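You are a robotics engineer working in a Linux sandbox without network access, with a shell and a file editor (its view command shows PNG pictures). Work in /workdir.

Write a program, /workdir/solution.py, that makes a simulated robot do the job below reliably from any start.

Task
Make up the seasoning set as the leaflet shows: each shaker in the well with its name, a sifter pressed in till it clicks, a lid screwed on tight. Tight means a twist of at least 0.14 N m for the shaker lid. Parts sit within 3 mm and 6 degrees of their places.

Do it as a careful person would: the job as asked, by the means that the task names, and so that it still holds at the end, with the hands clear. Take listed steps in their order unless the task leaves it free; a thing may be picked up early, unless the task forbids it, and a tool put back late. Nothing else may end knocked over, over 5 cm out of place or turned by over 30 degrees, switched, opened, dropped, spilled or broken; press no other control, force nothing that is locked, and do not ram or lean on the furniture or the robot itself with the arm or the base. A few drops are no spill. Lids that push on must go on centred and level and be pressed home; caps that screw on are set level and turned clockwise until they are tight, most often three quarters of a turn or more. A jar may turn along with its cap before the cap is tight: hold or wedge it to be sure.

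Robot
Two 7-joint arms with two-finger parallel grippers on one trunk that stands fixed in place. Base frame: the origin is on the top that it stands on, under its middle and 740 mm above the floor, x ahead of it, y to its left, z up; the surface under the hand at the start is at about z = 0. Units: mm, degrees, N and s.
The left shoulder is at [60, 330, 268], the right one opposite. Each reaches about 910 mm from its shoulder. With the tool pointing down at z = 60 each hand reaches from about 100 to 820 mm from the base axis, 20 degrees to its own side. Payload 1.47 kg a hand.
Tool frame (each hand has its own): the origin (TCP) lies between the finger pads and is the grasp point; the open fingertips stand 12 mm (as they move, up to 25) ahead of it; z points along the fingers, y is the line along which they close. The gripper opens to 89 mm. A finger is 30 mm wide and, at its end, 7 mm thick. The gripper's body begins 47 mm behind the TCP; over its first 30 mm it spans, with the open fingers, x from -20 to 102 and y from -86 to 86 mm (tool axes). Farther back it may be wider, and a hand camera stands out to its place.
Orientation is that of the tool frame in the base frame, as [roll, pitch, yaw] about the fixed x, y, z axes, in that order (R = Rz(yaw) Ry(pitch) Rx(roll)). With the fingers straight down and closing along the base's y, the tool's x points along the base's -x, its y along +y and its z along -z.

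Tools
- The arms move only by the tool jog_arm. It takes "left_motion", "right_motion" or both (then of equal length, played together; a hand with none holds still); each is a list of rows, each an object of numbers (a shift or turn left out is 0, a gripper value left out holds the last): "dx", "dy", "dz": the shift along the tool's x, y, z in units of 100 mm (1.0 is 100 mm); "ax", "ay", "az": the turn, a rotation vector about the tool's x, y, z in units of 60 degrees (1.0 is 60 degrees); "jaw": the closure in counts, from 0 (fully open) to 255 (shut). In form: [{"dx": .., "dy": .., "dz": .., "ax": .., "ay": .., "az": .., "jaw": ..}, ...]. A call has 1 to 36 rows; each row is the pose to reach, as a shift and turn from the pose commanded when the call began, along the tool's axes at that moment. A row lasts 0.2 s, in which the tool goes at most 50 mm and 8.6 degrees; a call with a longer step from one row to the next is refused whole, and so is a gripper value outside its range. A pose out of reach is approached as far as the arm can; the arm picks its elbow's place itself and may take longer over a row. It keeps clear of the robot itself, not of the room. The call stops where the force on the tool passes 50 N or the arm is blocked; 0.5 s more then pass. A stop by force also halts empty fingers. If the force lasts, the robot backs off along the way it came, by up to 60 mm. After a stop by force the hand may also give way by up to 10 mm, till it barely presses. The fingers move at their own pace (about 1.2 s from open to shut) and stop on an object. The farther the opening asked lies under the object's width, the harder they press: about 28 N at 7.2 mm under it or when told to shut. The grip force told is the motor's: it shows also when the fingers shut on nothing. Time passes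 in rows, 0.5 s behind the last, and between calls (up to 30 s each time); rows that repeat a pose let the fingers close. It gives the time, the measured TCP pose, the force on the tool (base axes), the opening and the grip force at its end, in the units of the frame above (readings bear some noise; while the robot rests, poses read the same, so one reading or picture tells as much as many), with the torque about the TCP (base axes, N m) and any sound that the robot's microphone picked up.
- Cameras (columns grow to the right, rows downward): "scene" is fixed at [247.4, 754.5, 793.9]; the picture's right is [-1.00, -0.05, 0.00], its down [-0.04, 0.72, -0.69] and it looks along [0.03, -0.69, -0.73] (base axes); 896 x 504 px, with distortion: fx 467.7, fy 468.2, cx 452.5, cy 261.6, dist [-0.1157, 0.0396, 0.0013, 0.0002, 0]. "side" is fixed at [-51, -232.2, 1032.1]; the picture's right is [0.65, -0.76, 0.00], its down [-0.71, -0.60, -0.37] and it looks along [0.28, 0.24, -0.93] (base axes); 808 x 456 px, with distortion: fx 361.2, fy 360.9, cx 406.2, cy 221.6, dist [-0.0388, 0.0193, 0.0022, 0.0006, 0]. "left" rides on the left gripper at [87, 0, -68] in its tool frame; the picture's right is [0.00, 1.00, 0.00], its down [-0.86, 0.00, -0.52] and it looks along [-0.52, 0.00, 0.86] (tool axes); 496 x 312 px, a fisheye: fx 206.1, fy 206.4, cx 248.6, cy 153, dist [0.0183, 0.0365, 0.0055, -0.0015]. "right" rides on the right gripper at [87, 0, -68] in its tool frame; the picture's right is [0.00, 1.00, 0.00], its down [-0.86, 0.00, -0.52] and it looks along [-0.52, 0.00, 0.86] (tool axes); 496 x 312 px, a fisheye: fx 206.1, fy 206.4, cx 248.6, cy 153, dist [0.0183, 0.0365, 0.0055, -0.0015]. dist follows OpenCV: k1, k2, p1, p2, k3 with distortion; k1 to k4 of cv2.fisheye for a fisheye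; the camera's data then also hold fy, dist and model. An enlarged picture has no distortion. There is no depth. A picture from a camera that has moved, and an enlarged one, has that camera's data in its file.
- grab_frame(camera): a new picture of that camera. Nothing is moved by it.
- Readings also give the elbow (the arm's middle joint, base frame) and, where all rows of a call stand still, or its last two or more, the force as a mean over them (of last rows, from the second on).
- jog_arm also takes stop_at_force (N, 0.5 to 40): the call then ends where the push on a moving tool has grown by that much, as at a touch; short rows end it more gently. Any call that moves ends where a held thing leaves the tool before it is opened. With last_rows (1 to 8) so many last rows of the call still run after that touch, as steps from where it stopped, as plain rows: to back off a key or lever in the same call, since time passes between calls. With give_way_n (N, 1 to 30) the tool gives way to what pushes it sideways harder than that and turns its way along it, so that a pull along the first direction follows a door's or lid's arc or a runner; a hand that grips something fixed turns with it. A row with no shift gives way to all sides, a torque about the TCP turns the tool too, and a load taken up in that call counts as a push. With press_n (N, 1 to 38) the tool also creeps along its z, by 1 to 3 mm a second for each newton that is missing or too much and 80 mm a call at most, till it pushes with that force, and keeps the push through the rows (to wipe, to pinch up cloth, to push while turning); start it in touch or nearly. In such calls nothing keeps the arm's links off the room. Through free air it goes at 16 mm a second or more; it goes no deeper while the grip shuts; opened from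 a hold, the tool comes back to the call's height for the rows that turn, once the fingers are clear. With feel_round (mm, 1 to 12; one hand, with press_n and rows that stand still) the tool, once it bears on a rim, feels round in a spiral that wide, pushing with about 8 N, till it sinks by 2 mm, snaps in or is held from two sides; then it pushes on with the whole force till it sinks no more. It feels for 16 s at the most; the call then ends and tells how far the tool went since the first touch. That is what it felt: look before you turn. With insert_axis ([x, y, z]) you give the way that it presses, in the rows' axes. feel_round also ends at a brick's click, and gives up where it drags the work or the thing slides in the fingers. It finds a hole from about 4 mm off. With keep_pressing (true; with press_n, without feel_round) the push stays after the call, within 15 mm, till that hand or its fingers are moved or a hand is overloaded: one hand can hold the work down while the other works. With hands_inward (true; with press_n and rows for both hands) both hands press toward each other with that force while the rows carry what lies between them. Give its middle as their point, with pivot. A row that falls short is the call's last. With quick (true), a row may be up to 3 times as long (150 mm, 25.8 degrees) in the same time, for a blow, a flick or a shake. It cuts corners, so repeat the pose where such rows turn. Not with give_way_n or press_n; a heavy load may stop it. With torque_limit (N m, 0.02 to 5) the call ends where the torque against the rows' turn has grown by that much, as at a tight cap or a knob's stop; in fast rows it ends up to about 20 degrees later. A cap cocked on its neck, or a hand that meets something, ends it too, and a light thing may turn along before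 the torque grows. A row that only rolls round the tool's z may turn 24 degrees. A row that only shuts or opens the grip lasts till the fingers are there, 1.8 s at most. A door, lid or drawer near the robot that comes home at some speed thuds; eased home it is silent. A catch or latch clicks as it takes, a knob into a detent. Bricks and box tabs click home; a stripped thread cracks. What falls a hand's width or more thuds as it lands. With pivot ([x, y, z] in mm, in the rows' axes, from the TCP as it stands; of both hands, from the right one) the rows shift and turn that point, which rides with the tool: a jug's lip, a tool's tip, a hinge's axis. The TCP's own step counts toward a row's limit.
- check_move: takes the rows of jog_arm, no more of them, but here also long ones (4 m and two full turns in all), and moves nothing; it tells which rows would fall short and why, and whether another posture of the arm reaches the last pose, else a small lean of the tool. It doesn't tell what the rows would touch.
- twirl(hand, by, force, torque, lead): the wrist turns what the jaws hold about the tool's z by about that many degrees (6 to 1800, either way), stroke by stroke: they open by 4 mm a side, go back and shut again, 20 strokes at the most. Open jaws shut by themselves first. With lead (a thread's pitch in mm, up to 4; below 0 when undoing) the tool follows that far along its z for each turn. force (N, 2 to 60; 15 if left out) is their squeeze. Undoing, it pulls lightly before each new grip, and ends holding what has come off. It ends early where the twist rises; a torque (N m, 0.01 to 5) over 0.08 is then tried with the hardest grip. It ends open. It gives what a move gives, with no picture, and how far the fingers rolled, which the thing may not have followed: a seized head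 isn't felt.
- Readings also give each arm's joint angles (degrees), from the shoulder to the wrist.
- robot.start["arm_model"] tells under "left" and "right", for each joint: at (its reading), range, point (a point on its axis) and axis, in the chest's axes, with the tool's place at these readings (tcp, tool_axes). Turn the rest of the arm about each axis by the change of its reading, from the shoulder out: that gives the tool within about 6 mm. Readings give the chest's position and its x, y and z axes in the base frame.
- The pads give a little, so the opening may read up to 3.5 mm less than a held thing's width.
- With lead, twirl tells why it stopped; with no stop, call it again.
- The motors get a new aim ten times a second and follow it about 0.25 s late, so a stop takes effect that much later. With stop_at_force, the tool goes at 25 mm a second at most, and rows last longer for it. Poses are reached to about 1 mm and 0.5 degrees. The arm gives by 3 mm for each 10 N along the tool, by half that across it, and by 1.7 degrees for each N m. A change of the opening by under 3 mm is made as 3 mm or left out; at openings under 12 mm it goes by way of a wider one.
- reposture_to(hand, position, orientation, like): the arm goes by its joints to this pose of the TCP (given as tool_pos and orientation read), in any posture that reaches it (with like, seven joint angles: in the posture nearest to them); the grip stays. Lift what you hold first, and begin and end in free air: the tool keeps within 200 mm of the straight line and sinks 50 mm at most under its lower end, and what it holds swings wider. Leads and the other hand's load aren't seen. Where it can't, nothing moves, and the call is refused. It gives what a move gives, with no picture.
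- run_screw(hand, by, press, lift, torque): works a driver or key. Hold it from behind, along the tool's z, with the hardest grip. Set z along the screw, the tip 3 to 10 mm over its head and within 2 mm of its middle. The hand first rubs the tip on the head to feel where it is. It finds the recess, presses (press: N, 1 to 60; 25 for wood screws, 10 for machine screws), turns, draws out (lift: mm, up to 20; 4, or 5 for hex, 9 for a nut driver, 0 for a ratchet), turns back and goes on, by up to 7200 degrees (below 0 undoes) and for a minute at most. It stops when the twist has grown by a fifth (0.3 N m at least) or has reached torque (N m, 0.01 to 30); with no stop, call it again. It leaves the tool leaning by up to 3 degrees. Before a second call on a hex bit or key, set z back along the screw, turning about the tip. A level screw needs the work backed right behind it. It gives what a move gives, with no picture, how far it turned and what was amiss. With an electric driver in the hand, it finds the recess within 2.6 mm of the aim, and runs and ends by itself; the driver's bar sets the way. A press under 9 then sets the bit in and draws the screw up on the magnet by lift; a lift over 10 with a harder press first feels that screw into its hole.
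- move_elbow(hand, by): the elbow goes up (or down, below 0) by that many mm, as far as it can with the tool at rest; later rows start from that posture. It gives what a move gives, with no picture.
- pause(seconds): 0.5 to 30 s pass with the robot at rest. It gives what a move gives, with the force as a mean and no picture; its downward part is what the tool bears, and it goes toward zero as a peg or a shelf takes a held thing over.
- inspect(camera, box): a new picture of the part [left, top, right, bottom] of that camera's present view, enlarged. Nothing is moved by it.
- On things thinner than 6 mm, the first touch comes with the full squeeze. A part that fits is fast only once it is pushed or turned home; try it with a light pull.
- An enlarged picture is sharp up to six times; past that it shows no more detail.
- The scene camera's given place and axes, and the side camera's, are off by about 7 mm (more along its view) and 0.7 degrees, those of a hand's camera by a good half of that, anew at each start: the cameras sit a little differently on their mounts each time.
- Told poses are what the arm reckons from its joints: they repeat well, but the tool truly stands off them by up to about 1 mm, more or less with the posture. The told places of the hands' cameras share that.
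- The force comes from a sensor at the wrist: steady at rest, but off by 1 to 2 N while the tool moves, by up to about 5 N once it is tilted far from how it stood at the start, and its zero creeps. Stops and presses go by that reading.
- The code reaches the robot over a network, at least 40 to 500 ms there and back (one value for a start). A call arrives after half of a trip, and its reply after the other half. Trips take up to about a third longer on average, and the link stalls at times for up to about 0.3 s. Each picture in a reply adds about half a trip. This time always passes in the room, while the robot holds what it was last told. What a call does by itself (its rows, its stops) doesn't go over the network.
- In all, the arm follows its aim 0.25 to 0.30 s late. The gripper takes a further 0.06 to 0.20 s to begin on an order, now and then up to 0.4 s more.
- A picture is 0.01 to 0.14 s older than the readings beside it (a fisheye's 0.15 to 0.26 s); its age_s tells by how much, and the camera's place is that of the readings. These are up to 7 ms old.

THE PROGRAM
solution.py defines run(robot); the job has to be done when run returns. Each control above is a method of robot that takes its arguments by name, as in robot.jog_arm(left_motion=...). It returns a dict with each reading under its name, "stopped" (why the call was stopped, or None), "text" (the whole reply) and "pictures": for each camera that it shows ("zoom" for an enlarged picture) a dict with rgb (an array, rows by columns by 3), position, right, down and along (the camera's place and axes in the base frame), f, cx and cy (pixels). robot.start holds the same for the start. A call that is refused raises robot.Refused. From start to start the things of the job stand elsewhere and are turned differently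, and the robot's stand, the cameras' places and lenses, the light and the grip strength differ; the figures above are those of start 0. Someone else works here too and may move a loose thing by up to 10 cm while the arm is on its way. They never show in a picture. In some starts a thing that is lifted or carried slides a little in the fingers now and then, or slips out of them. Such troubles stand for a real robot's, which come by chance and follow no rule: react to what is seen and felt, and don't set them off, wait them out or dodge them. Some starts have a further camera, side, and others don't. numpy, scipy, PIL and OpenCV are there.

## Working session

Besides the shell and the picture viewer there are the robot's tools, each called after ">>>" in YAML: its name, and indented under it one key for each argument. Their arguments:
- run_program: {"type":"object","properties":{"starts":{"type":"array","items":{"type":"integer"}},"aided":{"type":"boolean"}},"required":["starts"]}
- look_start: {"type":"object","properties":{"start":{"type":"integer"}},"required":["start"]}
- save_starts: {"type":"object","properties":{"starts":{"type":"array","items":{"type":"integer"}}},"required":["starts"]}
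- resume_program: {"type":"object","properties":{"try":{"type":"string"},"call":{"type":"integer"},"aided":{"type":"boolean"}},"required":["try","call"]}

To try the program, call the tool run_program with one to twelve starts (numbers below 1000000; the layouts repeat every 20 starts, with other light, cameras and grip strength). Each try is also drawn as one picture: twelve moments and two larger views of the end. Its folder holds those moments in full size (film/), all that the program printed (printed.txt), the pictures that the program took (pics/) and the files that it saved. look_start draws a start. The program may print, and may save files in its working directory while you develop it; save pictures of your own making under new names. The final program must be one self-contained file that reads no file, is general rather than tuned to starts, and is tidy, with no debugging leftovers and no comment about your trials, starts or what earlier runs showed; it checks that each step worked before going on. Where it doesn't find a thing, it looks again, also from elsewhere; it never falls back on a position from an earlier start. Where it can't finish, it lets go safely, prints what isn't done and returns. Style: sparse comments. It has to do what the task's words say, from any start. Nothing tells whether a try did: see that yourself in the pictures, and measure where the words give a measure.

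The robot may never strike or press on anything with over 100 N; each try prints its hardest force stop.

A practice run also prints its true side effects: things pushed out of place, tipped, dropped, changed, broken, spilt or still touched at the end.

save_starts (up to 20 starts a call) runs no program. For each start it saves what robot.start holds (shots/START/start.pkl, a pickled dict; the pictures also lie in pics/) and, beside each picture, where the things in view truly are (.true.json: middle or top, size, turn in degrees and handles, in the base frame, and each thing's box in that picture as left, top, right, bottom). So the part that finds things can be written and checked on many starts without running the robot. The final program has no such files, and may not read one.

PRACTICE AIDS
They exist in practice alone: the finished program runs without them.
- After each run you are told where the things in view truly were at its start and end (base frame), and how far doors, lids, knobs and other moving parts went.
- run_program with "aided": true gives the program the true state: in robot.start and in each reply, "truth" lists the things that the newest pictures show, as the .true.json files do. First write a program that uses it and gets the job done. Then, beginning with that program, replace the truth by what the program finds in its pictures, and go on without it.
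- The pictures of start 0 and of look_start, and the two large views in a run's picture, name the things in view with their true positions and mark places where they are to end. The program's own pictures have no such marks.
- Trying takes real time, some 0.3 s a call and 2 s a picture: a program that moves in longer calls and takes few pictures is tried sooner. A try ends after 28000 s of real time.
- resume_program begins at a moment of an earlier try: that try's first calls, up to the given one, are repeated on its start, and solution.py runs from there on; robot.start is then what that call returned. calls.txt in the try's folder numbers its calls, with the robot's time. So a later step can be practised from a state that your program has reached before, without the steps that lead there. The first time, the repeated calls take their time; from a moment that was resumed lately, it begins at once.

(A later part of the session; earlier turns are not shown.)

>>> run_program:
  starts: [240,242,245,247,249,253,254,257]
  aided: true

```text
start 240: the program ran to its end; ended at 1177 s after 727 calls; force stops 0; side effects: none; picture: runs/025_start240/film.png
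truly, at the start (base frame, mm): seasoning block middle [307.0, 78.0, 15.0], turned -95.0 degrees; garlic shaker middle [321.0, 443.0, 46.0], turned -81.0 degrees; paprika shaker middle [258.0, 425.0, 46.0], turned 78.0 degrees; basil shaker middle [447.0, 426.0, 21.0], turned 38.0 degrees; pepper shaker middle [262.0, 288.0, 46.0], turned 1.0 degrees; sifter middle [253.0, -143.0, 16.0], turned 90.0 degrees; sifter middle [126.0, -240.0, 6.0], turned 17.0 degrees; sifter middle [353.0, -119.0, 16.0], turned 60.0 degrees; sifter middle [313.0, -207.0, 16.0], turned 110.0 degrees; shaker lid middle [220.0, -321.0, 16.0], turned -10.0 degrees; shaker lid middle [298.0, -274.0, 20.0], turned 167.0 degrees; shaker lid middle [428.0, -275.0, 20.0], turned 159.0 degrees; shaker lid middle [424.0, -142.0, 20.0], turned -61.0 degrees; lid board middle [325.0, -215.0, 5.0], turned -90.0 degrees; seasoning set leaflet middle [562.0, 199.0, 133.0], turned -90.0 degrees; basil plant middle [625.0, -511.0, 125.0], turned -90.0 degrees
truly, at the end (base frame, mm): seasoning block middle [307.0, 78.0, 15.0], turned -95.0 degrees; garlic shaker middle [330.0, 189.0, 46.0], turned -96.0 degrees; paprika shaker middle [323.0, 114.0, 46.0], turned -5.0 degrees; basil shaker middle [316.0, 39.0, 46.0], turned 85.0 degrees; pepper shaker middle [310.0, -35.0, 46.0], turned -95.0 degrees; sifter middle [256.0, -98.0, 12.0], turned -77.0 degrees; sifter middle [269.0, 96.0, 36.0], turned -2.0 degrees; sifter middle [284.0, 153.0, 36.0], turned 167.0 degrees; sifter middle [353.0, -28.0, 17.0], turned 88.0 degrees; shaker lid middle [178.0, -131.0, 10.0], turned 1.0 degrees; shaker lid middle [411.0, 130.0, 10.0], turned -27.0 degrees; shaker lid middle [220.0, 90.0, 10.0], turned -20.0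 degrees; shaker lid middle [340.0, 156.0, 50.0], turned 180.0 degrees; lid board middle [325.0, -215.0, 5.0], turned -90.0 degrees; shaker board middle [316.0, 378.0, 5.0], turned -86.0 degrees; basil plant middle [625.0, -511.0, 125.0], turned -90.0 degrees
 -55 slant 0 w 32.4 seen m0.98 load [ 0.1  0.  24. ] lean [0. 0.]
   #378 _one jog_arm [356.3 -11.5 135.7] w 40.3  ['heard: thud']
DROPPED sifter [98.  59.9 96.8] -> (array([99.5, 53.4, 17. ]), 84)
#406 t656 cpu1.7 examine: right sifter [ 351.9 -119.8   16.2] tilt 0.0 yaw -120.4 s0.00 m0.92 | truth sifter d=[-1.1 -0.8  0.2] tilt 0 yaw 60.0
#413 t670 cpu0.0 take: right p [ 352.3 -119.3   39.8] head -30 slant 0 w 33.7 seen m0.93 load [ 0.2  0.  23.5] lean [0. 0.]
DROPPED sifter [-90.2   2.4 100.3] -> (array([-75.5, -26.2,  36. ]), 180)
#463 t747 cpu2.2 examine: right sifter [ 125.6 -241.6    5.9] tilt 0.0 yaw 17.2 s0.00 m0.88 | truth sifter d=[-0.4 -1.6 -0.1] tilt 0 yaw 17.0
#470 t761 cpu0.0 take: right p [ 127.9 -238.2   31.5] head 47 slant 30 w 33.7 seen m0.91 load [ 9.2  0.  24.1] lean [  0. -30.]
DROPPED sifter [ -6.3 -45.3  98.3] -> (array([-15.5, -43.4,  36. ]), 0)
#506 t818 cpu1.8 examine: right lid [ 422.9 -142.6   20.1] tilt 0.0 yaw -1.6 s0.00 m0.92 | truth shaker lid d=[-1.1 -0.6  0.1] tilt 0 yaw -61.0
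#514 t834 cpu0.0 take: right p [ 422.9 -142.7   39.1] head 164 slant 0 w 40.3 seen m0.93 load [-0.   0.  18.9] lean [0. 0.]
DROPPED lid [-92.3  -9.3 101.6] -> (array([-82.3,  22.3,  50. ]), 90)
#563 t914 cpu1.7 examine: right lid [ 427.4 -275.6   20.3] tilt 0.0 yaw 10.1 s0.00 m0.77 | truth shaker lid d=[-0.6 -0.6  0.3] tilt 0 yaw 159.0
#570 t928 cpu0.0 take: right p [ 426.9 -275.8   39.4] head 130 slant 0 w 41.9 seen m0.86 load [ 0.  0. 19.] lean [0. 0.]
DROPPED lid [-85.9 -42.   98.4] -> (array([ -4.8, -90.6,  10. ]), 180)
#620 t1003 cpu2.0 examine: right lid [ 297.1 -275.1   20. ] tilt 0.0 yaw -4.1 s0.00 m0.89 | truth shaker lid d=[-0.9 -1.1  0. ] tilt 0 yaw 167.0
#627 t1017 cpu0.0 take: right p [ 297.7 -275.1   38.8] head 71 slant 0 w 41.6 seen m0.93 load [-0.2 -0.  18.8] lean [0. 0.]
DROPPED lid [-89.2  20.8 109.7] -> (array([-63.4,  95.5,  10. ]), 180)
#676 t1091 cpu2.0 examine: right lid [ 219.2 -321.9   16.3] tilt 20.3 yaw 3.1 s1.05 m0.86 | truth shaker lid d=[-0.8 -0.9  0.3] tilt 20 yaw -10.0
#684 t1107 cpu0.0 take: right p [ 218.9 -326.1   38.4] head -157 slant 24 w 41.9 seen m0.98 load [-10.    0.   20.1] lean [ 0. 40.]
DROPPED lid [ 88.  -14.5 102.2] -> (array([ 219.2, -110.7,   10. ]), 180)
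not done: the garlic sifter
not done: the garlic lid
not done: the paprika sifter
not done: the paprika lid
not done: the basil sifter
not done: the basil lid
not done: the pepper sifter
not done: the pepper lid
calls 727 pictures 128 real 815 cpu 107

start 242: the program ran to its end; ended at 876 s after 627 calls; force stops 0; side effects: none; picture: runs/025_start242/film.png
truly, at the start (base frame, mm): seasoning block middle [309.0, 91.0, 15.0], turned -92.0 degrees; garlic shaker middle [374.0, 415.0, 46.0], turned -160.0 degrees; paprika shaker middle [312.0, 413.0, 46.0], turned 12.0 degrees; basil shaker middle [394.0, 328.0, 46.0], turned 31.0 degrees; pepper shaker middle [296.0, 346.0, 46.0], turned -156.0 degrees; sifter middle [180.0, -50.0, 6.0], turned -84.0 degrees; sifter middle [253.0, -215.0, 16.0], turned 90.0 degrees; sifter middle [389.0, -200.0, 16.0], turned -33.0 degrees; sifter middle [317.0, -252.0, 16.0], turned 105.0 degrees; shaker lid middle [238.0, -273.0, 20.0], turned 154.0 degrees; shaker lid middle [321.0, -318.0, 20.0], turned -105.0 degrees; shaker lid middle [398.0, -108.0, 20.0], turned -128.0 degrees; shaker lid middle [406.0, -299.0, 20.0], turned 167.0 degrees; lid board middle [325.0, -215.0, 5.0], turned -90.0 degrees; seasoning set leaflet middle [581.0, 173.0, 133.0], turned -79.0 degrees; shaker board middle [303.0, 376.0, 5.0], turned -82.0 degrees
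truly, at the end (base frame, mm): seasoning block middle [309.0, 91.0, 15.0], turned -92.0 degrees; garlic shaker middle [326.0, 203.0, 46.0], turned 178.0 degrees; paprika shaker middle [323.0, 128.0, 46.0], turned 88.0 degrees; basil shaker middle [320.0, 53.0, 46.0], turned 87.0 degrees; pepper shaker middle [317.0, -22.0, 46.0], turned -93.0 degrees; sifter middle [104.0, 54.0, 6.0], turned 100.0 degrees; sifter middle [317.0, -88.0, 6.0], turned -9.0 degrees; sifter middle [402.0, -39.0, 6.0], turned -114.0 degrees; sifter middle [314.0, 127.0, 88.0], turned 116.0 degrees; shaker lid middle [334.0, 20.0, 51.0], turned 176.0 degrees; shaker lid middle [226.0, -18.0, 21.0], turned -83.0 degrees; shaker lid middle [233.0, -64.0, 10.0], turned 98.0 degrees; shaker lid middle [370.0, 168.0, 21.0], turned 88.0 degrees; lid board middle [325.0, -215.0, 5.0], turned -90.0 degrees; shaker board middle [303.0, 376.0, 5.0], turned -82.0 degrees; basil plant middle [625.0, -511.0, 125.0], turned -90.0 degrees
 0.3] tilt 0 yaw -33.0
#300 t415 cpu0.0 take: right p [ 387.7 -200.3   39.9] head -78 slant 0 w 32.4 seen m0.98 load [ 0.2 -0.  23.7] lean [0. 0.]
DROPPED sifter [112.6  44.4  94.6] -> (array([126.3,  97. ,   6. ]), 180)
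#335 t462 cpu1.6 examine: right sifter [ 316.2 -252.5   16.6] tilt 0.0 yaw 105.1 s0.00 m0.90 | truth sifter d=[-0.8 -0.5  0.6] tilt 0 yaw 105.0
#342 t473 cpu0.0 take: right p [ 315.8 -252.4   41. ] head -45 slant 0 w 33.6 seen m0.96 load [ 0.2 -0.  24.5] lean [0. 0.]
DROPPED sifter [-36.1   1.7 104.9] -> (array([-36.1,   2.4,  88. ]), 0)
#390 t538 cpu2.0 examine: right sifter [ 252.2 -215.8   16.5] tilt 0.0 yaw 30.0 s0.00 m0.88 | truth sifter d=[-0.8 -0.8  0.5] tilt 0 yaw 90.0
#399 t554 cpu0.0 take: right p [ 251.7 -215.3   40.1] head -90 slant 0 w 33.6 seen m0.98 load [-0.  -0.  23.6] lean [0. 0.]
DROPPED sifter [148.2  -6.3 100.7] -> (array([178.6,  14. ,   6. ]), 180)
#434 t599 cpu2.1 examine: right lid [ 320.1 -318.7   20.4] tilt 0.0 yaw 4.4 s0.00 m0.90 | truth shaker lid d=[-0.9 -0.7  0.4] tilt 0 yaw -105.0
#442 t612 cpu0.0 take: right p [ 319.7 -318.6   39.1] head 5 slant 0 w 41.2 seen m0.80 load [ 0.3  0.  18.7] lean [0. 0.]
DROPPED lid [ 63.6 -25.5 102.4] -> (array([112.4, -79.7,  21. ]), 90)
#477 t660 cpu1.8 examine: right lid [ 396.9 -108.7   20.5] tilt 0.0 yaw 106.0 s0.00 m0.92 | truth shaker lid d=[-1.1 -0.7  0.5] tilt 0 yaw -128.0
#484 t673 cpu0.0 take: right p [ 397.1 -108.2   39.2] head -59 slant 0 w 41.6 seen m0.94 load [-0.2  0.  19. ] lean [0. 0.]
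DROPPED lid [125.6 -28.  100.5] -> (array([158. , -70.9,  10. ]), 180)
#520 t722 cpu1.8 examine: right lid [ 405.2 -299.8   20.5] tilt 0.0 yaw 6.8 s0.00 m0.88 | truth shaker lid d=[-0.8 -0.8  0.5] tilt 0 yaw 167.0
#527 t733 cpu0.0 take: right p [ 404.8 -299.8   39.2] head 127 slant 0 w 41.2 seen m0.88 load [-0.4  0.  18.8] lean [0. 0.]
DROPPED lid [-92.   50.3 102.3] -> (array([-79.3,  56.7,  21. ]), 90)
#575 t798 cpu2.0 examine: right lid [ 236.9 -273.6   20. ] tilt 0.0 yaw 73.9 s0.00 m0.92 | truth shaker lid d=[-1.1 -0.6  0. ] tilt 0 yaw 154.0
#591 t824 cpu0.0 take: left p [ 239.1 -273.1   39.1] head 44 slant 0 w 41.2 seen m0.78 load [-0.  -0.  18.9] lean [0. 0.]
DROPPED lid [ 71.6   3.2 110.7] -> (array([70.1, 26.7, 51. ]), 90)
not done: the garlic sifter
not done: the garlic lid
not done: the paprika sifter
not done: the paprika lid
not done: the basil sifter
not done: the basil lid
not done: the pepper sifter
not done: the pepper lid
calls 627 pictures 122 real 690 cpu 101

start 245: the program ran to its end; ended at 902 s after 644 calls; force stops 0; side effects: none; picture: runs/025_start245/film.png
truly, at the start (base frame, mm): seasoning block middle [323.0, 192.0, 15.0], turned -92.0 degrees; garlic shaker middle [367.0, 576.0, 46.0], turned 110.0 degrees; paprika shaker middle [284.0, 526.0, 46.0], turned 76.0 degrees; basil shaker middle [363.0, 438.0, 46.0], turned -89.0 degrees; pepper shaker middle [294.0, 459.0, 46.0], turned 118.0 degrees; sifter middle [218.0, 73.0, 6.0], turned -38.0 degrees; sifter middle [114.0, -216.0, 6.0], turned -176.0 degrees; sifter middle [427.0, -169.0, 16.0], turned -169.0 degrees; sifter middle [325.0, -33.0, 16.0], turned -71.0 degrees; shaker lid middle [257.0, -156.0, 20.0], turned -89.0 degrees; shaker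 lid middle [319.0, -218.0, 20.0], turned 161.0 degrees; shaker lid middle [430.0, 0.0, 16.0], turned 170.0 degrees; shaker lid middle [397.0, -115.0, 20.0], turned 90.0 degrees; lid board middle [325.0, -115.0, 5.0], turned -90.0 degrees; seasoning set leaflet middle [567.0, 260.0, 133.0], turned -86.0 degrees; shaker board middle [319.0, 486.0, 5.0], turned -92.0 degrees
truly, at the end (base frame, mm): seasoning block middle [323.0, 192.0, 15.0], turned -92.0 degrees; garlic shaker middle [339.0, 304.0, 46.0], turned -2.0 degrees; paprika shaker middle [336.0, 229.0, 46.0], turned 178.0 degrees; basil shaker middle [334.0, 154.0, 46.0], turned -92.0 degrees; pepper shaker middle [331.0, 79.0, 46.0], turned -92.0 degrees; sifter middle [289.0, 81.0, 36.0], turned -121.0 degrees; sifter middle [143.0, -121.0, 6.0], turned -178.0 degrees; sifter middle [314.0, 267.0, 36.0], turned 173.0 degrees; sifter middle [463.0, 127.0, 6.0], turned -41.0 degrees; shaker lid middle [250.0, 279.0, 10.0], turned -125.0 degrees; shaker lid middle [318.0, 188.0, 51.0], turned -179.0 degrees; shaker lid middle [457.0, 304.0, 20.0], turned 9.0 degrees; shaker lid middle [399.0, 96.0, 10.0], turned -14.0 degrees; shaker board middle [319.0, 486.0, 5.0], turned -92.0 degrees; basil plant middle [625.0, -411.0, 125.0], turned -90.0 degrees; lid board middle [325.0, -115.0, 5.0], turned -90.0 degrees
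.5  0.  24.8] lean [0. 0.]
DROPPED sifter [ 74.2 -19.2 100.6] -> (array([111.1, -30.8,  36. ]), 180)
#344 t462 cpu2.2 examine: right sifter [ 429.1 -168.5   15.9] tilt 0.0 yaw 71.1 s0.00 m0.92 | truth sifter d=[ 2.1  0.5 -0.1] tilt 0 yaw -169.0
#353 t479 cpu0.0 take: right p [ 428.7 -167.8   40.8] head 101 slant 0 w 33.5 seen m0.90 load [-0.2  0.  24.6] lean [0. 0.]
the right arm fell short
#374 t507 cpu2.7 examine: right sifter [ 116.1 -215.3    5.8] tilt 0.0 yaw 4.5 s0.00 m0.87 | truth sifter d=[ 2.1  0.7 -0.2] tilt 0 yaw -176.0
the fingers did not get round the sifter
#392 t535 cpu1.1 examine: right sifter [327.  -32.2  15.7] tilt 0.0 yaw -10.7 s0.00 m0.89 | truth sifter d=[ 2.   0.8 -0.3] tilt 0 yaw -71.0
#399 t548 cpu0.0 take: right p [327.6 -32.1  39.4] head 4 slant 0 w 32.4 seen m0.90 load [-0.4  0.  23.5] lean [0. 0.]
DROPPED sifter [64.3 50.3 92.6] -> (array([ 58.4, 141.3,   6. ]), 0)
#448 t616 cpu1.8 examine: right lid [ 398.9 -114.3   19.8] tilt 0.0 yaw 6.1 s0.00 m0.86 | truth shaker lid d=[ 1.9  0.7 -0.2] tilt 0 yaw 90.0
#456 t632 cpu0.0 take: right p [ 399.7 -113.9   38.7] head 36 slant 0 w 41.6 seen m0.84 load [-0.6  0.  18.7] lean [0. 0.]
DROPPED lid [ 47.7  35.  105.6] -> (array([91.9, 78.5, 10. ]), 180)
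#498 t690 cpu1.6 examine: left lid [430.1  -1.7  17.6] tilt 18.9 yaw 54.7 s1.03 m0.76 | truth shaker lid d=[ 0.1 -1.7  1.6] tilt 18 yaw 170.0
#508 t708 cpu0.0 take: left p [434.3   4.1  34.9] head -125 slant 19 w 42.1 seen m0.89 load [ 0.7  0.  18.4] lean [0. 0.]
DROPPED lid [-112.1   54.4  110.7] -> (array([-118.2,  128.5,   20. ]), 137)
#550 t768 cpu2.1 examine: right lid [ 320.8 -217.3   19.6] tilt 0.0 yaw 6.9 s0.00 m0.86 | truth shaker lid d=[ 1.8  0.7 -0.4] tilt 0 yaw 161.0
#557 t780 cpu0.0 take: right p [ 320.7 -218.    39.1] head 142 slant 0 w 41.3 seen m0.80 load [ 0.3  0.  19.3] lean [0. 0.]
DROPPED lid [-2.6 16.3 99.6] -> (array([ 3.1, -6. , 51. ]), 90)
#602 t842 cpu1.7 examine: left lid [ 256.5 -157.8   21.3] tilt 0.0 yaw 0.2 s0.00 m0.66 | truth shaker lid d=[-0.5 -1.8  1.3] tilt 0 yaw -89.0
#609 t855 cpu0.0 take: left p [ 257.7 -158.    41. ] head 0 slant 0 w 42.1 seen m0.63 load [-0.  -0.  19.2] lean [0. 0.]
DROPPED lid [-125.8   -4.1   98.8] -> (array([-85.2, -77.4,  10. ]), 180)
not done: the garlic sifter
not done: the garlic lid
not done: the paprika sifter
not done: the paprika lid
not done: the basil sifter
not done: the basil lid
not done: the pepper sifter
not done: the pepper lid
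calls 644 pictures 116 real 686 cpu 93

start 247: the program ran to its end; ended at 1123 s after 689 calls; force stops 0; side effects: none; picture: runs/025_start247/film.png
truly, at the start (base frame, mm): seasoning block middle [270.0, 127.0, 15.0], turned -86.0 degrees; garlic shaker middle [315.0, 575.0, 21.0], turned -166.0 degrees; paprika shaker middle [254.0, 449.0, 46.0], turned 38.0 degrees; basil shaker middle [362.0, 363.0, 46.0], turned -81.0 degrees; pepper shaker middle [269.0, 333.0, 46.0], turned -176.0 degrees; sifter middle [203.0, -93.0, 16.0], turned 90.0 degrees; sifter middle [53.0, -179.0, 6.0], turned 7.0 degrees; sifter middle [275.0, -104.0, 16.0], turned 46.0 degrees; sifter middle [314.0, -179.0, 16.0], turned -80.0 degrees; shaker lid middle [172.0, -271.0, 17.0], turned -164.0 degrees; shaker lid middle [244.0, -282.0, 18.0], turned 40.0 degrees; shaker lid middle [374.0, -132.0, 20.0], turned 108.0 degrees; shaker lid middle [337.0, -282.0, 17.0], turned -95.0 degrees; seasoning set leaflet middle [522.0, 256.0, 133.0], turned -92.0 degrees; lid board middle [275.0, -165.0, 5.0], turned -90.0 degrees
truly, at the end (base frame, mm): seasoning block middle [270.0, 127.0, 15.0], turned -86.0 degrees; garlic shaker middle [274.0, 240.0, 46.0], turned -86.0 degrees; paprika shaker middle [280.0, 165.0, 46.0], turned -176.0 degrees; basil shaker middle [285.0, 90.0, 46.0], turned 94.0 degrees; pepper shaker middle [290.0, 16.0, 46.0], turned 94.0 degrees; sifter middle [294.0, 51.0, 47.0], turned -13.0 degrees; sifter middle [249.0, 68.0, 36.0], turned -1.0 degrees; sifter middle [235.0, -178.0, 16.0], turned 36.0 degrees; sifter middle [264.0, -34.0, 16.0], turned -11.0 degrees; shaker lid middle [83.0, -83.0, 10.0], turned 17.0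 degrees; shaker lid middle [168.0, 115.0, 10.0], turned 23.0 degrees; shaker lid middle [403.0, 234.0, 10.0], turned 76.0 degrees; shaker lid middle [232.0, 303.0, 10.0], turned -167.0 degrees; basil plant middle [575.0, -461.0, 125.0], turned -90.0 degrees; shaker board middle [274.0, 424.0, 5.0], turned -86.0 degrees; lid board middle [275.0, -165.0, 5.0], turned -90.0 degrees
25)
#353 t578 cpu2.2 examine: right sifter [ 313.1 -178.    16.4] tilt 0.0 yaw -19.6 s0.00 m0.91 | truth sifter d=[-0.9  1.   0.4] tilt 0 yaw -80.0
#360 t592 cpu0.0 take: right p [ 313.3 -177.9   41.1] head 115 slant 0 w 32.5 seen m0.91 load [ 0.1  0.  24.4] lean [0. 0.]
DROPPED sifter [ 87.  23. 102.] -> (array([158.5, -37.6,  16. ]), 87)
#393 t640 cpu1.5 examine: right sifter [ 274.2 -102.8   16.7] tilt 0.0 yaw 45.4 s0.00 m0.91 | truth sifter d=[-0.8  1.2  0.7] tilt 0 yaw 45.0
the fingers did not get round the sifter
#410 t677 cpu10.8 examine: right sifter [  52.2 -178.4    6.5] tilt 0.0 yaw 7.0 s0.00 m0.88 | truth sifter d=[-0.8  0.6  0.5] tilt 0 yaw 7.0
#417 t694 cpu0.0 take: right p [  54.5 -175.8   32.4] head 52 slant 30 w 32.5 seen m0.90 load [ 9.8 -0.  24.1] lean [  0. -30.]
DROPPED sifter [ 49.6 -24.1  98.9] -> (array([ 56.1, -25.1,  36. ]), 0)
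#465 t764 cpu1.4 examine: right lid [ 372.9 -130.8   20.4] tilt 0.0 yaw -5.5 s0.00 m0.84 | truth shaker lid d=[-1.1  1.2  0.4] tilt 0 yaw 108.0
#473 t780 cpu0.0 take: right p [ 372.5 -131.    38.9] head -5 slant 0 w 41.6 seen m0.94 load [ 0.1 -0.  18.7] lean [0. 0.]
DROPPED lid [-24.2  43.1 110.5] -> (array([-98.2, 140.5,  10. ]), 180)
#519 t850 cpu1.9 examine: right lid [ 336.4 -281.    18.6] tilt 24.4 yaw -95.9 s1.15 m0.87 | truth shaker lid d=[-0.6  1.   1.6] tilt 24 yaw -95.0
#528 t865 cpu0.0 take: right p [ 336.7 -288.4   35.4] head -96 slant 24 w 42.1 seen m0.94 load [ 0.2  0.  19. ] lean [0. 0.]
DROPPED lid [-131.2    2.3   97.6] -> (array([-179.5,  -25. ,   10. ]), 180)
#579 t943 cpu2.4 examine: right lid [ 171.1 -270.4   17.2] tilt 20.9 yaw -11.7 s1.16 m0.86 | truth shaker lid d=[-0.9  0.6  0.2] tilt 21 yaw -164.0
#588 t963 cpu0.0 take: right p [ 170.8 -276.6   38.6] head 10 slant 29 w 40.8 seen m0.85 load [10.3 -0.  19.7] lean [  0. -40.]
DROPPED lid [107.    5.6 111.8] -> (array([ 194.7, -201.6,   10. ]), 180)
#637 t1038 cpu2.2 examine: right lid [ 242.4 -280.5   18.5] tilt 25.5 yaw -90.6 s1.10 m0.82 | truth shaker lid d=[-1.6  1.5  0.5] tilt 25 yaw 40.0
#645 t1056 cpu0.0 take: right p [ 246.9 -286.1   38.4] head 48 slant 18 w 42.1 seen m0.85 load [ 2. -0. 21.] lean [  0. -20.]
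DROPPED lid [-17.8 -15.4  97.9] -> (array([   3.4, -102.5,   10. ]), 0)
not done: the garlic sifter
not done: the garlic lid
not done: the paprika sifter
not done: the paprika lid
not done: the basil sifter
not done: the basil lid
not done: the pepper sifter
not done: the pepper lid
calls 689 pictures 124 real 806 cpu 123

start 249: the program ran to its end; ended at 958 s after 677 calls; force stops 0; side effects: none; picture: runs/025_start249/film.png
truly, at the start (base frame, mm): seasoning block middle [264.0, 136.0, 15.0], turned -91.0 degrees; garlic shaker middle [344.0, 507.0, 46.0], turned -115.0 degrees; paprika shaker middle [208.0, 462.0, 46.0], turned 156.0 degrees; basil shaker middle [339.0, 370.0, 46.0], turned -124.0 degrees; pepper shaker middle [248.0, 360.0, 46.0], turned 162.0 degrees; sifter middle [203.0, -93.0, 16.0], turned 90.0 degrees; sifter middle [214.0, -202.0, 16.0], turned -141.0 degrees; sifter middle [336.0, -227.0, 16.0], turned -82.0 degrees; sifter middle [359.0, -152.0, 16.0], turned 94.0 degrees; shaker lid middle [161.0, -273.0, 15.0], turned -130.0 degrees; shaker lid middle [248.0, -273.0, 20.0], turned 69.0 degrees; shaker lid middle [342.0, -70.0, 20.0], turned -46.0 degrees; shaker lid middle [346.0, -285.0, 17.0], turned 91.0 degrees; seasoning set leaflet middle [510.0, 203.0, 133.0], turned -85.0 degrees; lid board middle [275.0, -165.0, 5.0], turned -90.0 degrees; basil plant middle [575.0, -461.0, 125.0], turned -90.0 degrees
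truly, at the end (base frame, mm): seasoning block middle [264.0, 136.0, 15.0], turned -91.0 degrees; garlic shaker middle [278.0, 248.0, 46.0], turned -91.0 degrees; paprika shaker middle [275.0, 98.0, 46.0], turned 179.0 degrees; basil shaker middle [274.0, 23.0, 46.0], turned -1.0 degrees; pepper shaker middle [277.0, 174.0, 46.0], turned -92.0 degrees; sifter middle [273.0, 136.0, 36.0], turned -136.0 degrees; sifter middle [321.0, 276.0, 16.0], turned -92.0 degrees; sifter middle [277.0, 170.0, 86.0], turned -81.0 degrees; sifter middle [397.0, 206.0, 6.0], turned 36.0 degrees; shaker lid middle [328.0, 105.0, 21.0], turned 112.0 degrees; shaker lid middle [216.0, 64.0, 40.0], turned 39.0 degrees; shaker lid middle [355.0, -22.0, 10.0], turned -125.0 degrees; shaker lid middle [299.0, -314.0, 10.0], turned 92.0 degrees; basil plant middle [575.0, -461.0, 125.0], turned -90.0 degrees; shaker board middle [267.0, 437.0, 5.0], turned -89.0 degrees; lid board middle [275.0, -165.0, 5.0], turned -90.0 degrees
 t455 cpu0.0 take: right p [ 360.7 -151.2   40.5] head 168 slant 0 w 32.5 seen m0.91 load [ 0.2 -0.  23.9] lean [0. 0.]
DROPPED sifter [-24.9  18.4 105.3] -> (array([-72.4, 132.5,   6. ]), 180)
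#362 t515 cpu1.7 examine: left sifter [202.  -92.4  16.4] tilt 0.0 yaw 30.1 s0.00 m0.88 | truth sifter d=[-1.   0.6  0.4] tilt 0 yaw 90.0
#369 t528 cpu0.0 take: left p [202.3 -91.8  41. ] head -75 slant 0 w 32.5 seen m0.90 load [ 0.5  0.  24.4] lean [0. 0.]
DROPPED sifter [-24.2  17.6  96.6] -> (array([ 0.3, 10. , 36. ]), 180)
#412 t585 cpu2.1 examine: right sifter [ 337.3 -225.9   16.2] tilt 0.0 yaw 38.4 s0.00 m0.87 | truth sifter d=[1.3 1.1 0.2] tilt 0 yaw -82.0
#420 t599 cpu0.0 take: right p [ 337.1 -225.2   41. ] head -52 slant 0 w 33.5 seen m0.99 load [ 0.6  0.  24.8] lean [0. 0.]
DROPPED sifter [-58.    1.2  93.2] -> (array([-33.8,  13.3,  86. ]), 34)
#466 t659 cpu1.9 examine: left sifter [ 213.2 -201.2   16.2] tilt 0.0 yaw 38.7 s0.00 m0.86 | truth sifter d=[-0.8  0.8  0.2] tilt 0 yaw -141.0
#473 t672 cpu0.0 take: left p [ 212.7 -201.2   39.9] head 24 slant 0 w 32.5 seen m0.90 load [ 0.4  0.  23.5] lean [0. 0.]
DROPPED sifter [-138.5   47.3   99.2] -> (array([-140.7,   54.9,   16. ]), 89)
#512 t724 cpu1.8 examine: left lid [341.  -69.3  20.1] tilt 0.0 yaw 5.7 s0.00 m0.92 | truth shaker lid d=[-1.   0.7  0.1] tilt 0 yaw -46.0
#520 t738 cpu0.0 take: left p [341.3 -70.   38.9] head 51 slant 0 w 41.6 seen m0.88 load [ 0.1 -0.  18.7] lean [0. 0.]
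DROPPED lid [144.8  34.2  95.7] -> (array([156.4,  95.5,  10. ]), 180)
#558 t789 cpu2.0 examine: right lid [ 249.1 -272.    20.4] tilt 0.0 yaw 103.6 s0.00 m0.92 | truth shaker lid d=[1.1 1.  0.4] tilt 0 yaw 69.0
#574 t813 cpu0.0 take: left p [ 247.7 -272.5   39.8] head 44 slant 0 w 41.6 seen m0.83 load [-0.3 -0.  19.3] lean [0. 0.]
DROPPED lid [ 54.2 -39.7 108.3] -> (array([ 73.5, -45.4,  40. ]), 0)
#615 t866 cpu2.5 examine: right lid [ 162.1 -272.1   16.5] tilt 17.2 yaw -171.1 s1.05 m0.76 | truth shaker lid d=[1.1 0.9 1.5] tilt 17 yaw -130.0
#624 t883 cpu0.0 take: right p [ 169.  -270.8   35.3] head 27 slant 23 w 41.6 seen m0.85 load [ 2.1 -0.  19.6] lean [  0. -40.]
DROPPED lid [ 45.4  36.5 107.7] -> (array([30.1, 65.7, 21. ]), 90)
the lid is not where it was thought to be
not done: the garlic sifter
not done: the garlic lid
not done: the paprika sifter
not done: the paprika lid
not done: the basil sifter
not done: the basil lid
not done: the pepper sifter
not done: the pepper lid
calls 677 pictures 121 real 722 cpu 106

start 253: the program ran to its end; ended at 1041 s after 727 calls; force stops 0; side effects: none; picture: runs/025_start253/film.png
truly, at the start (base frame, mm): seasoning block middle [259.0, 155.0, 15.0], turned -93.0 degrees; garlic shaker middle [417.0, 511.0, 21.0], turned 93.0 degrees; paprika shaker middle [203.0, 575.0, 21.0], turned 0.0 degrees; basil shaker middle [299.0, 354.0, 46.0], turned 113.0 degrees; pepper shaker middle [259.0, 464.0, 46.0], turned -101.0 degrees; sifter middle [80.0, 10.0, 6.0], turned -82.0 degrees; sifter middle [203.0, -165.0, 16.0], turned 90.0 degrees; sifter middle [292.0, -78.0, 16.0], turned -77.0 degrees; sifter middle [285.0, -142.0, 16.0], turned -134.0 degrees; shaker lid middle [169.0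, -241.0, 20.0], turned -156.0 degrees; shaker lid middle [271.0, -254.0, 20.0], turned 161.0 degrees; shaker lid middle [378.0, -80.0, 20.0], turned 80.0 degrees; shaker lid middle [362.0, -214.0, 20.0], turned 100.0 degrees; seasoning set leaflet middle [513.0, 228.0, 133.0], turned -83.0 degrees; lid board middle [275.0, -165.0, 5.0], turned -90.0 degrees; shaker board middle [270.0, 430.0, 5.0], turned -90.0 degrees
truly, at the end (base frame, mm): seasoning block middle [259.0, 155.0, 15.0], turned -93.0 degrees; garlic shaker middle [277.0, 266.0, 46.0], turned 176.0 degrees; paprika shaker middle [273.0, 191.0, 46.0], turned 87.0 degrees; basil shaker middle [268.0, 117.0, 46.0], turned -93.0 degrees; pepper shaker middle [264.0, 42.0, 46.0], turned 176.0 degrees; sifter middle [325.0, 20.0, 6.0], turned 154.0 degrees; sifter middle [148.0, -29.0, 6.0], turned -72.0 degrees; sifter middle [225.0, 15.0, 36.0], turned 22.0 degrees; sifter middle [237.0, 259.0, 36.0], turned 68.0 degrees; shaker lid middle [405.0, -6.0, 10.0], turned 116.0 degrees; shaker lid middle [335.0, 132.0, 10.0], turned -6.0 degrees; shaker lid middle [98.0, 207.0, 10.0], turned 150.0 degrees; shaker lid middle [259.0, -28.0, 21.0], turned -7.0 degrees; basil plant middle [575.0, -461.0, 125.0], turned -90.0 degrees; shaker board middle [270.0, 430.0, 5.0], turned -90.0 degrees; lid board middle [275.0, -165.0, 5.0], turned -90.0 degrees
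92 | truth sifter d=[0.5 0.9 1.1] tilt 0 yaw -134.0
#397 t570 cpu0.0 take: right p [ 285.8 -141.    41.2] head -59 slant 0 w 32.5 seen m0.97 load [-0.3 -0.  24.2] lean [0. 0.]
DROPPED sifter [-125.2    5.1  105.3] -> (array([-97.4, -25.8,  36. ]), 0)
#443 t636 cpu2.2 examine: left sifter [79.4  8.5  6.6] tilt 0.0 yaw 38.0 s0.00 m0.89 | truth sifter d=[-0.6 -1.5  0.6] tilt 0 yaw -82.0
#450 t650 cpu0.0 take: left p [91. 10. 30.] head 8 slant 10 w 33.5 seen m0.91 load [-7.1 -0.  24.9] lean [  0. -10.]
DROPPED sifter [-116.9   64.1   96. ] -> (array([126.9,  74.9,   6. ]), 180)
#486 t700 cpu1.7 examine: left sifter [291.3 -78.9  16.3] tilt 0.0 yaw 102.7 s0.00 m0.90 | truth sifter d=[-0.7 -0.9  0.3] tilt 0 yaw -77.0
#493 t712 cpu0.0 take: left p [291.8 -78.   40.5] head -2 slant 0 w 32.5 seen m0.89 load [-0.2  0.  24. ] lean [0. 0.]
DROPPED sifter [112.1 -28.7  95.1] -> (array([140.9, -24.4,  36. ]), 180)
#534 t765 cpu1.8 examine: right lid [ 362.4 -213.1   21. ] tilt 0.0 yaw 7.4 s0.00 m0.77 | truth shaker lid d=[0.4 0.9 1. ] tilt 0 yaw 100.0
#541 t778 cpu0.0 take: right p [ 362.7 -213.4   39.6] head 157 slant 0 w 41.9 seen m0.87 load [ 0.  -0.  18.8] lean [0. 0.]
DROPPED lid [147.9  32.4  99.2] -> (array([181.8,  12.1,  21. ]), 90)
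#572 t818 cpu1.6 examine: right lid [378.5 -79.5  20.8] tilt 0.0 yaw -2.6 s0.00 m0.82 | truth shaker lid d=[0.5 0.5 0.8] tilt 0 yaw 80.0
#580 t832 cpu0.0 take: right p [377.6 -79.2  39.8] head 102 slant 0 w 41.5 seen m0.82 load [-0.3  0.  19. ] lean [0. 0.]
DROPPED lid [-84.  -16.9 111.2] -> (array([ -43.1, -162.8,   10. ]), 180)
#633 t903 cpu2.3 examine: right lid [ 271.2 -253.3   20.8] tilt 0.0 yaw 5.4 s0.00 m0.84 | truth shaker lid d=[0.2 0.7 0.8] tilt 0 yaw 161.0
#642 t919 cpu0.0 take: right p [ 271.4 -253.2   39.6] head 66 slant 0 w 41.5 seen m0.93 load [-0.3 -0.  18.8] lean [0. 0.]
DROPPED lid [78.3 56.6 98.4] -> (array([17.5, 78.3, 10. ]), 180)
#677 t966 cpu2.6 examine: right lid [ 169.2 -240.2   20.4] tilt 0.0 yaw 0.7 s0.00 m0.89 | truth shaker lid d=[0.2 0.8 0.4] tilt 0 yaw -156.0
#685 t982 cpu0.0 take: right p [ 171.3 -239.    43.5] head 31 slant 30 w 41.5 seen m0.88 load [ 9.2 -0.  21.2] lean [  0. -30.]
DROPPED lid [ 11.6  39.2 107.6] -> (array([151. , 156.5,  10. ]), 180)
not done: the garlic sifter
not done: the garlic lid
not done: the paprika sifter
not done: the paprika lid
not done: the basil sifter
not done: the basil lid
not done: the pepper sifter
not done: the pepper lid
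calls 727 pictures 131 real 771 cpu 111

start 254: the program ran to its end; ended at 2531 s after 2159 calls; force stops 0; side effects: none; picture: runs/025_start254/film.png
truly, at the start (base frame, mm): seasoning block middle [312.0, 105.0, 15.0], turned -84.0 degrees; garlic shaker middle [388.0, 464.0, 46.0], turned -91.0 degrees; paprika shaker middle [281.0, 423.0, 46.0], turned 113.0 degrees; basil shaker middle [424.0, 389.0, 43.0], turned -44.0 degrees; pepper shaker middle [268.0, 358.0, 46.0], turned -92.0 degrees; sifter middle [253.0, -143.0, 16.0], turned 90.0 degrees; sifter middle [253.0, -215.0, 16.0], turned 90.0 degrees; sifter middle [367.0, -212.0, 16.0], turned -143.0 degrees; sifter middle [289.0, -288.0, 16.0], turned -93.0 degrees; shaker lid middle [228.0, -294.0, 20.0], turned 30.0 degrees; shaker lid middle [434.0, -209.0, 20.0], turned -61.0 degrees; shaker lid middle [313.0, -119.0, 20.0], turned 96.0 degrees; shaker lid middle [420.0, -330.0, 17.0], turned -146.0 degrees; seasoning set leaflet middle [564.0, 96.0, 133.0], turned -89.0 degrees; lid board middle [325.0, -215.0, 5.0], turned -90.0 degrees; shaker board middle [313.0, 405.0, 5.0], turned -88.0 degrees
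truly, at the end (base frame, mm): seasoning block middle [312.0, 105.0, 15.0], turned -84.0 degrees; garlic shaker middle [388.0, 464.0, 46.0], turned -91.0 degrees; paprika shaker middle [281.0, 423.0, 46.0], turned 113.0 degrees; basil shaker middle [424.0, 389.0, 43.0], turned -44.0 degrees; pepper shaker middle [268.0, 358.0, 46.0], turned -92.0 degrees; sifter middle [253.0, -143.0, 16.0], turned 90.0 degrees; sifter middle [253.0, -215.0, 16.0], turned 90.0 degrees; sifter middle [367.0, -212.0, 16.0], turned -143.0 degrees; sifter middle [289.0, -288.0, 16.0], turned -93.0 degrees; shaker lid middle [228.0, -294.0, 20.0], turned 30.0 degrees; shaker lid middle [434.0, -209.0, 20.0], turned -61.0 degrees; shaker lid middle [313.0, -119.0, 20.0], turned 96.0 degrees; shaker lid middle [420.0, -330.0, 17.0], turned -146.0 degrees; lid board middle [325.0, -215.0, 5.0], turned -90.0 degrees; shaker board middle [313.0, 405.0, 5.0], turned -88.0 degrees; basil plant middle [625.0, -511.0, 125.0], turned -90.0 degrees
 attempt
    step(*arguments)
    ~~~~^^^^^^^^^^^^
  File "solution.py", line 1753, in _adv
    return _advance(self, kind)
  File "solution.py", line 1645, in advance
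    self.seek(kind)
    ~~~~~~~~~^^^^^^
  File "solution.py", line 1724, in wrapped
    t = _time.process_time(); r = f(self, *a, **k)
                                  ~^^^^^^^^^^^^^^^
  File "solution.py", line 1375, in seek
    self.doubts = self.detect(kind, views, AREAS['all'], 30)[:4] + [self.on_seat(spice, kind) for spice in self.waiting(kind)]
                  ~~~~~~~~~~~^^^^^^^^^^^^^^^^^^^^^^^^^^^^^^^
  File "solution.py", line 1352, in detect
    found = find_shakers(views, places, count, supports) if kind == 'shaker' else find_caps(views, places, count, supports, solids)
            ~~~~~~~~~~~~^^^^^^^^^^^^^^^^^^^^^^^^^^^^^^^^
  File "solution.py", line 847, in find_shakers
    places = liveliest(views, places, min(500 / len(places), 1))
                                          ~~~~^~~~~~~~~~~~~
ZeroDivisionError: division by zero
division by zero
Traceback (most recent call last):
  File "solution.py", line 1654, in attempt
    step(*arguments)
    ~~~~^^^^^^^^^^^^
  File "solution.py", line 1753, in _adv
    return _advance(self, kind)
  File "solution.py", line 1645, in advance
    self.seek(kind)
    ~~~~~~~~~^^^^^^
  File "solution.py", line 1724, in wrapped
    t = _time.process_time(); r = f(self, *a, **k)
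                                  ~^^^^^^^^^^^^^^^
  File "solution.py", line 1375, in seek
    self.doubts = self.detect(kind, views, AREAS['all'], 30)[:4] + [self.on_seat(spice, kind) for spice in self.waiting(kind)]
                  ~~~~~~~~~~~^^^^^^^^^^^^^^^^^^^^^^^^^^^^^^^
  File "solution.py", line 1352, in detect
    found = find_shakers(views, places, count, supports) if kind == 'shaker' else find_caps(views, places, count, supports, solids)
            ~~~~~~~~~~~~^^^^^^^^^^^^^^^^^^^^^^^^^^^^^^^^
  File "solution.py", line 847, in find_shakers
    places = liveliest(views, places, min(500 / len(places), 1))
                                          ~~~~^~~~~~~~~~~~~
ZeroDivisionError: division by zero
not done: the garlic shaker
not done: the garlic sifter
not done: the garlic lid
not done: the paprika shaker
not done: the paprika sifter
not done: the paprika lid
not done: the basil shaker
not done: the basil sifter
not done: the basil lid
not done: the pepper shaker
not done: the pepper sifter
not done: the pepper lid
calls 2159 pictures 612 real 1388 cpu 46

start 257: the program ran to its end; ended at 1031 s after 720 calls; force stops 0; side effects: none; picture: runs/025_start257/film.png
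truly, at the start (base frame, mm): seasoning block middle [255.0, 190.0, 15.0], turned -90.0 degrees; garlic shaker middle [394.0, 486.0, 37.0], turned 79.0 degrees; paprika shaker middle [218.0, 475.0, 46.0], turned 71.0 degrees; basil shaker middle [345.0, 337.0, 21.0], turned -175.0 degrees; pepper shaker middle [221.0, 400.0, 46.0], turned -18.0 degrees; sifter middle [203.0, -43.0, 16.0], turned 90.0 degrees; sifter middle [112.0, -189.0, 6.0], turned 166.0 degrees; sifter middle [282.0, -8.0, 16.0], turned -50.0 degrees; sifter middle [254.0, -140.0, 16.0], turned -74.0 degrees; shaker lid middle [187.0, -177.0, 20.0], turned 147.0 degrees; shaker lid middle [311.0, -197.0, 20.0], turned 88.0 degrees; shaker lid middle [373.0, -44.0, 20.0], turned -35.0 degrees; shaker lid middle [376.0, -143.0, 20.0], turned 106.0 degrees; seasoning set leaflet middle [511.0, 276.0, 133.0], turned -89.0 degrees; lid board middle [275.0, -115.0, 5.0], turned -90.0 degrees; shaker board middle [258.0, 479.0, 5.0], turned -83.0 degrees
truly, at the end (base frame, mm): seasoning block middle [255.0, 190.0, 15.0], turned -90.0 degrees; garlic shaker middle [267.0, 302.0, 46.0], turned -90.0 degrees; paprika shaker middle [267.0, 227.0, 46.0], turned -180.0 degrees; basil shaker middle [267.0, 152.0, 46.0], turned 90.0 degrees; pepper shaker middle [267.0, 77.0, 46.0], turned -90.0 degrees; sifter middle [211.0, 106.0, 36.0], turned 118.0 degrees; sifter middle [269.0, 305.0, 86.0], turned 171.0 degrees; sifter middle [100.0, 222.0, 6.0], turned -108.0 degrees; sifter middle [325.0, -118.0, 16.0], turned -74.0 degrees; shaker lid middle [362.0, 104.0, 10.0], turned -175.0 degrees; shaker lid middle [282.0, 195.0, 51.0], turned -2.0 degrees; shaker lid middle [250.0, 118.0, 51.0],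 turned -38.0 degrees; shaker lid middle [252.0, -19.0, 20.0], turned -103.0 degrees; basil plant middle [575.0, -411.0, 125.0], turned -90.0 degrees; shaker board middle [258.0, 479.0, 5.0], turned -83.0 degrees; lid board middle [275.0, -115.0, 5.0], turned -90.0 degrees
100.5] -> (array([ -31.2, -154.2,    6. ]), 0)
#407 t584 cpu1.6 examine: left sifter [ 253.2 -139.6   16.2] tilt 0.0 yaw 45.4 s0.00 m0.83 | truth sifter d=[-0.8  0.4  0.2] tilt 0 yaw -74.0
the fingers did not get round the sifter
#423 t608 cpu1.6 examine: left sifter [202.4 -42.6  16.3] tilt 0.0 yaw 29.8 s0.00 m0.85 | truth sifter d=[-0.6  0.4  0.3] tilt 0 yaw 90.0
#430 t620 cpu0.0 take: left p [202.3 -42.3  40.5] head -135 slant 0 w 32.5 seen m0.91 load [ 0.3  0.  24. ] lean [0. 0.]
DROPPED sifter [ 60.1 -29.6  96.6] -> (array([ 76.6, -33. ,  36. ]), 0)
#472 t676 cpu2.5 examine: right sifter [ 112.  -189.5    7.5] tilt 0.0 yaw 46.2 s0.00 m0.84 | truth sifter d=[ 0.  -0.5  1.5] tilt 0 yaw 166.0
#480 t692 cpu0.0 take: right p [ 115.5 -188.    33.3] head 46 slant 30 w 33.7 seen m0.90 load [ 9.6 -0.  24. ] lean [  0. -30.]
DROPPED sifter [-121.9   16.9   94.5] -> (array([-114.5,   14.7,   86. ]), 32)
#528 t752 cpu1.4 examine: right lid [ 376.1 -143.8   21.3] tilt 0.0 yaw 3.5 s0.00 m0.87 | truth shaker lid d=[ 0.1 -0.8  1.3] tilt 0 yaw 106.0
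#536 t767 cpu0.0 take: right p [ 376.7 -144.2   39.9] head 138 slant 0 w 42.0 seen m0.85 load [ 0.   0.  18.8] lean [0. 0.]
DROPPED lid [143.1  32.9 107.1] -> (array([209.5,  -1.7,  20. ]), 180)
#569 t810 cpu1.6 examine: right lid [ 310.9 -197.9   20.7] tilt 0.0 yaw -2.2 s0.00 m0.74 | truth shaker lid d=[-0.1 -0.9  0.7] tilt 0 yaw 88.0
#576 t823 cpu0.0 take: right p [ 310.5 -198.    39.9] head 28 slant 0 w 42.0 seen m0.84 load [ 0.3  0.  18.9] lean [0. 0.]
DROPPED lid [-16.7  14.9 106.9] -> (array([-4.5, 27.9, 51. ]), 90)
#627 t894 cpu1.9 examine: right lid [ 186.8 -177.3   21.5] tilt 0.0 yaw 69.9 s0.00 m0.81 | truth shaker lid d=[-0.2 -0.3  1.5] tilt 0 yaw 147.0
#642 t920 cpu0.0 take: left p [ 185.8 -177.    40.4] head -50 slant 0 w 40.8 seen m0.93 load [ 0.5 -0.  19.2] lean [0. 0.]
DROPPED lid [122.8  50.3  99.8] -> (array([ 86.3, 108. ,  10. ]), 180)
#676 t962 cpu1.5 examine: left lid [372.  -43.4  20. ] tilt 0.0 yaw -163.0 s0.00 m0.91 | truth shaker lid d=[-1.   0.6  0. ] tilt 0 yaw -35.0
#684 t977 cpu0.0 take: left p [372.2 -43.5  39. ] head 92 slant 0 w 41.7 seen m0.80 load [ 0.2  0.  18.6] lean [0. 0.]
DROPPED lid [ 14.8  13.6 104. ] -> (array([72.5, -4. , 51. ]), 90)
not done: the garlic sifter
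not done: the garlic lid
not done: the paprika sifter
not done: the paprika lid
not done: the basil sifter
not done: the basil lid
not done: the pepper sifter
not done: the pepper lid
calls 720 pictures 130 real 773 cpu 111
```

```bash
cd /workdir/dev; cut -c1-220 ../runs/025_start254/printed.txt | head -30; head -22 ../runs/025_start249/printed.txt | cut -c1-200; grep -h "survey:" ../runs/02*/printed.txt | grep -o "{.*}" | sort | uniq -c
```

```text
the block is not found
division by zero
Traceback (most recent call last):
  File "solution.py", line 1654, in attempt
    step(*arguments)
    ~~~~^^^^^^^^^^^^
  File "solution.py", line 1753, in _adv
    return _advance(self, kind)
  File "solution.py", line 1645, in advance
    self.seek(kind)
    ~~~~~~~~~^^^^^^
  File "solution.py", line 1724, in wrapped
    t = _time.process_time(); r = f(self, *a, **k)
                                  ~^^^^^^^^^^^^^^^
  File "solution.py", line 1375, in seek
    self.doubts = self.detect(kind, views, AREAS['all'], 30)[:4] + [self.on_seat(spice, kind) for spice in self.waiting(kind)]
                  ~~~~~~~~~~~^^^^^^^^^^^^^^^^^^^^^^^^^^^^^^^
  File "solution.py", line 1352, in detect
    found = find_shakers(views, places, count, supports) if kind == 'shaker' else find_caps(views, places, count, supports, solids)
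            ~~~~~~~~~~~~^^^^^^^^^^^^^^^^^^^^^^^^^^^^^^^^
  File "solution.py", line 847, in find_shakers
    places = liveliest(views, places, min(500 / len(places), 1))
                                          ~~~~^~~~~~~~~~~~~
ZeroDivisionError: division by zero
division by zero
Traceback (most recent call last):
  File "solution.py", line 1654, in attempt
    step(*arguments)
    ~~~~^^^^^^^^^^^^
  File "solution.py", line 1753, in _adv
#109 t118 cpu48.0 survey: {'garlic': 0, 'pepper': 1, 'paprika': 2, 'basil': 3} [ -3.   -5.2 -11.2  -0.2  -0.3   0. ] [-0.4 -4.3  0.8 -0.3  0.4 -0.1]
  block [265.3 136.8  15. ] tilt 0.0 yaw -91.1 s0.00 m0.92
  leaflet [483.  201.3 132.3] tilt 27.0 yaw -84.9 s0.92 m0.39
  shaker board [265.8 437.8   5. ] tilt 0.0 yaw 0.9 s1.53 m0.42
  lid board [ 275.9 -163.4    5. ] tilt 0.0 yaw 0.3 s1.89 m0.66
  shaker [207.4 463.1  46.7] tilt 0.2 yaw 65.8 s1.53 m0.58
  shaker [246.7 360.7  46.6] tilt 0.3 yaw 71.4 s1.35 m0.52
  shaker [337.7 370.8  46.6] tilt 0.4 yaw 55.7 s1.34 m0.53
  shaker [342.6 508.2  46.4] tilt 0.7 yaw 65.7 s1.06 m0.49
  sifter [ 360.1 -150.2   15.9] tilt 1.7 yaw 33.8 s1.04 m0.72
  sifter [203.7 -91.6  16.1] tilt 1.6 yaw 30.2 s1.03 m0.76
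  sifter [ 337.3 -225.4   15.7] tilt 0.4 yaw 38.4 s1.02 m0.72
  sifter [ 215.1 -200.8   15.9] tilt 1.4 yaw 38.9 s1.01 m0.76
  lid [342.8 -68.2  20.1] tilt 0.1 yaw -144.0 s0.86 m0.64
  lid [ 249.2 -271.8   19.5] tilt 2.7 yaw 101.3 s0.75 m0.57
  lid [ 162.1 -272.3   14.7] tilt 13.8 yaw -120.0 s0.69 m0.54
  lid [ 347.4 -284.3   15.3] tilt 19.7 yaw -141.9 s0.65 m0.49
  doubts 
#121 t162 cpu0.7 examine: left garlic [342.7 507.3  46.2] tilt 0.0 yaw 65.2 s0.00 m0.83 | truth garlic shaker d=[-1.3  0.3  0.2] tilt 0 yaw -115.0
#129 t175 cpu0.0 take: left p [343.4 506.8  68.4] head 155 slant 0 w 42.1 seen m0.87 load [ 0.2  0.  22.2] lean [0. 0.]
#138 t188 cpu0.2 gauge_load: load [ 0.2  0.4 21.6] lean [ 0.1 -0.2] | truth garlic shaker d=[-1.1  0.2  0.4] tilt 0 yaw -91.0
#139 t188 cpu0.1 gauge_seat: garlic [277.6 248.5  46. ] head 179
     31 {'garlic': 0, 'paprika': 1, 'basil': 2, 'pepper': 3}
      1 {'garlic': 0, 'pepper': 1, 'paprika': 2, 'basil': 3}
      1 {'pepper': 0, 'paprika': 1, 'basil': 2, 'garlic': 3}
```

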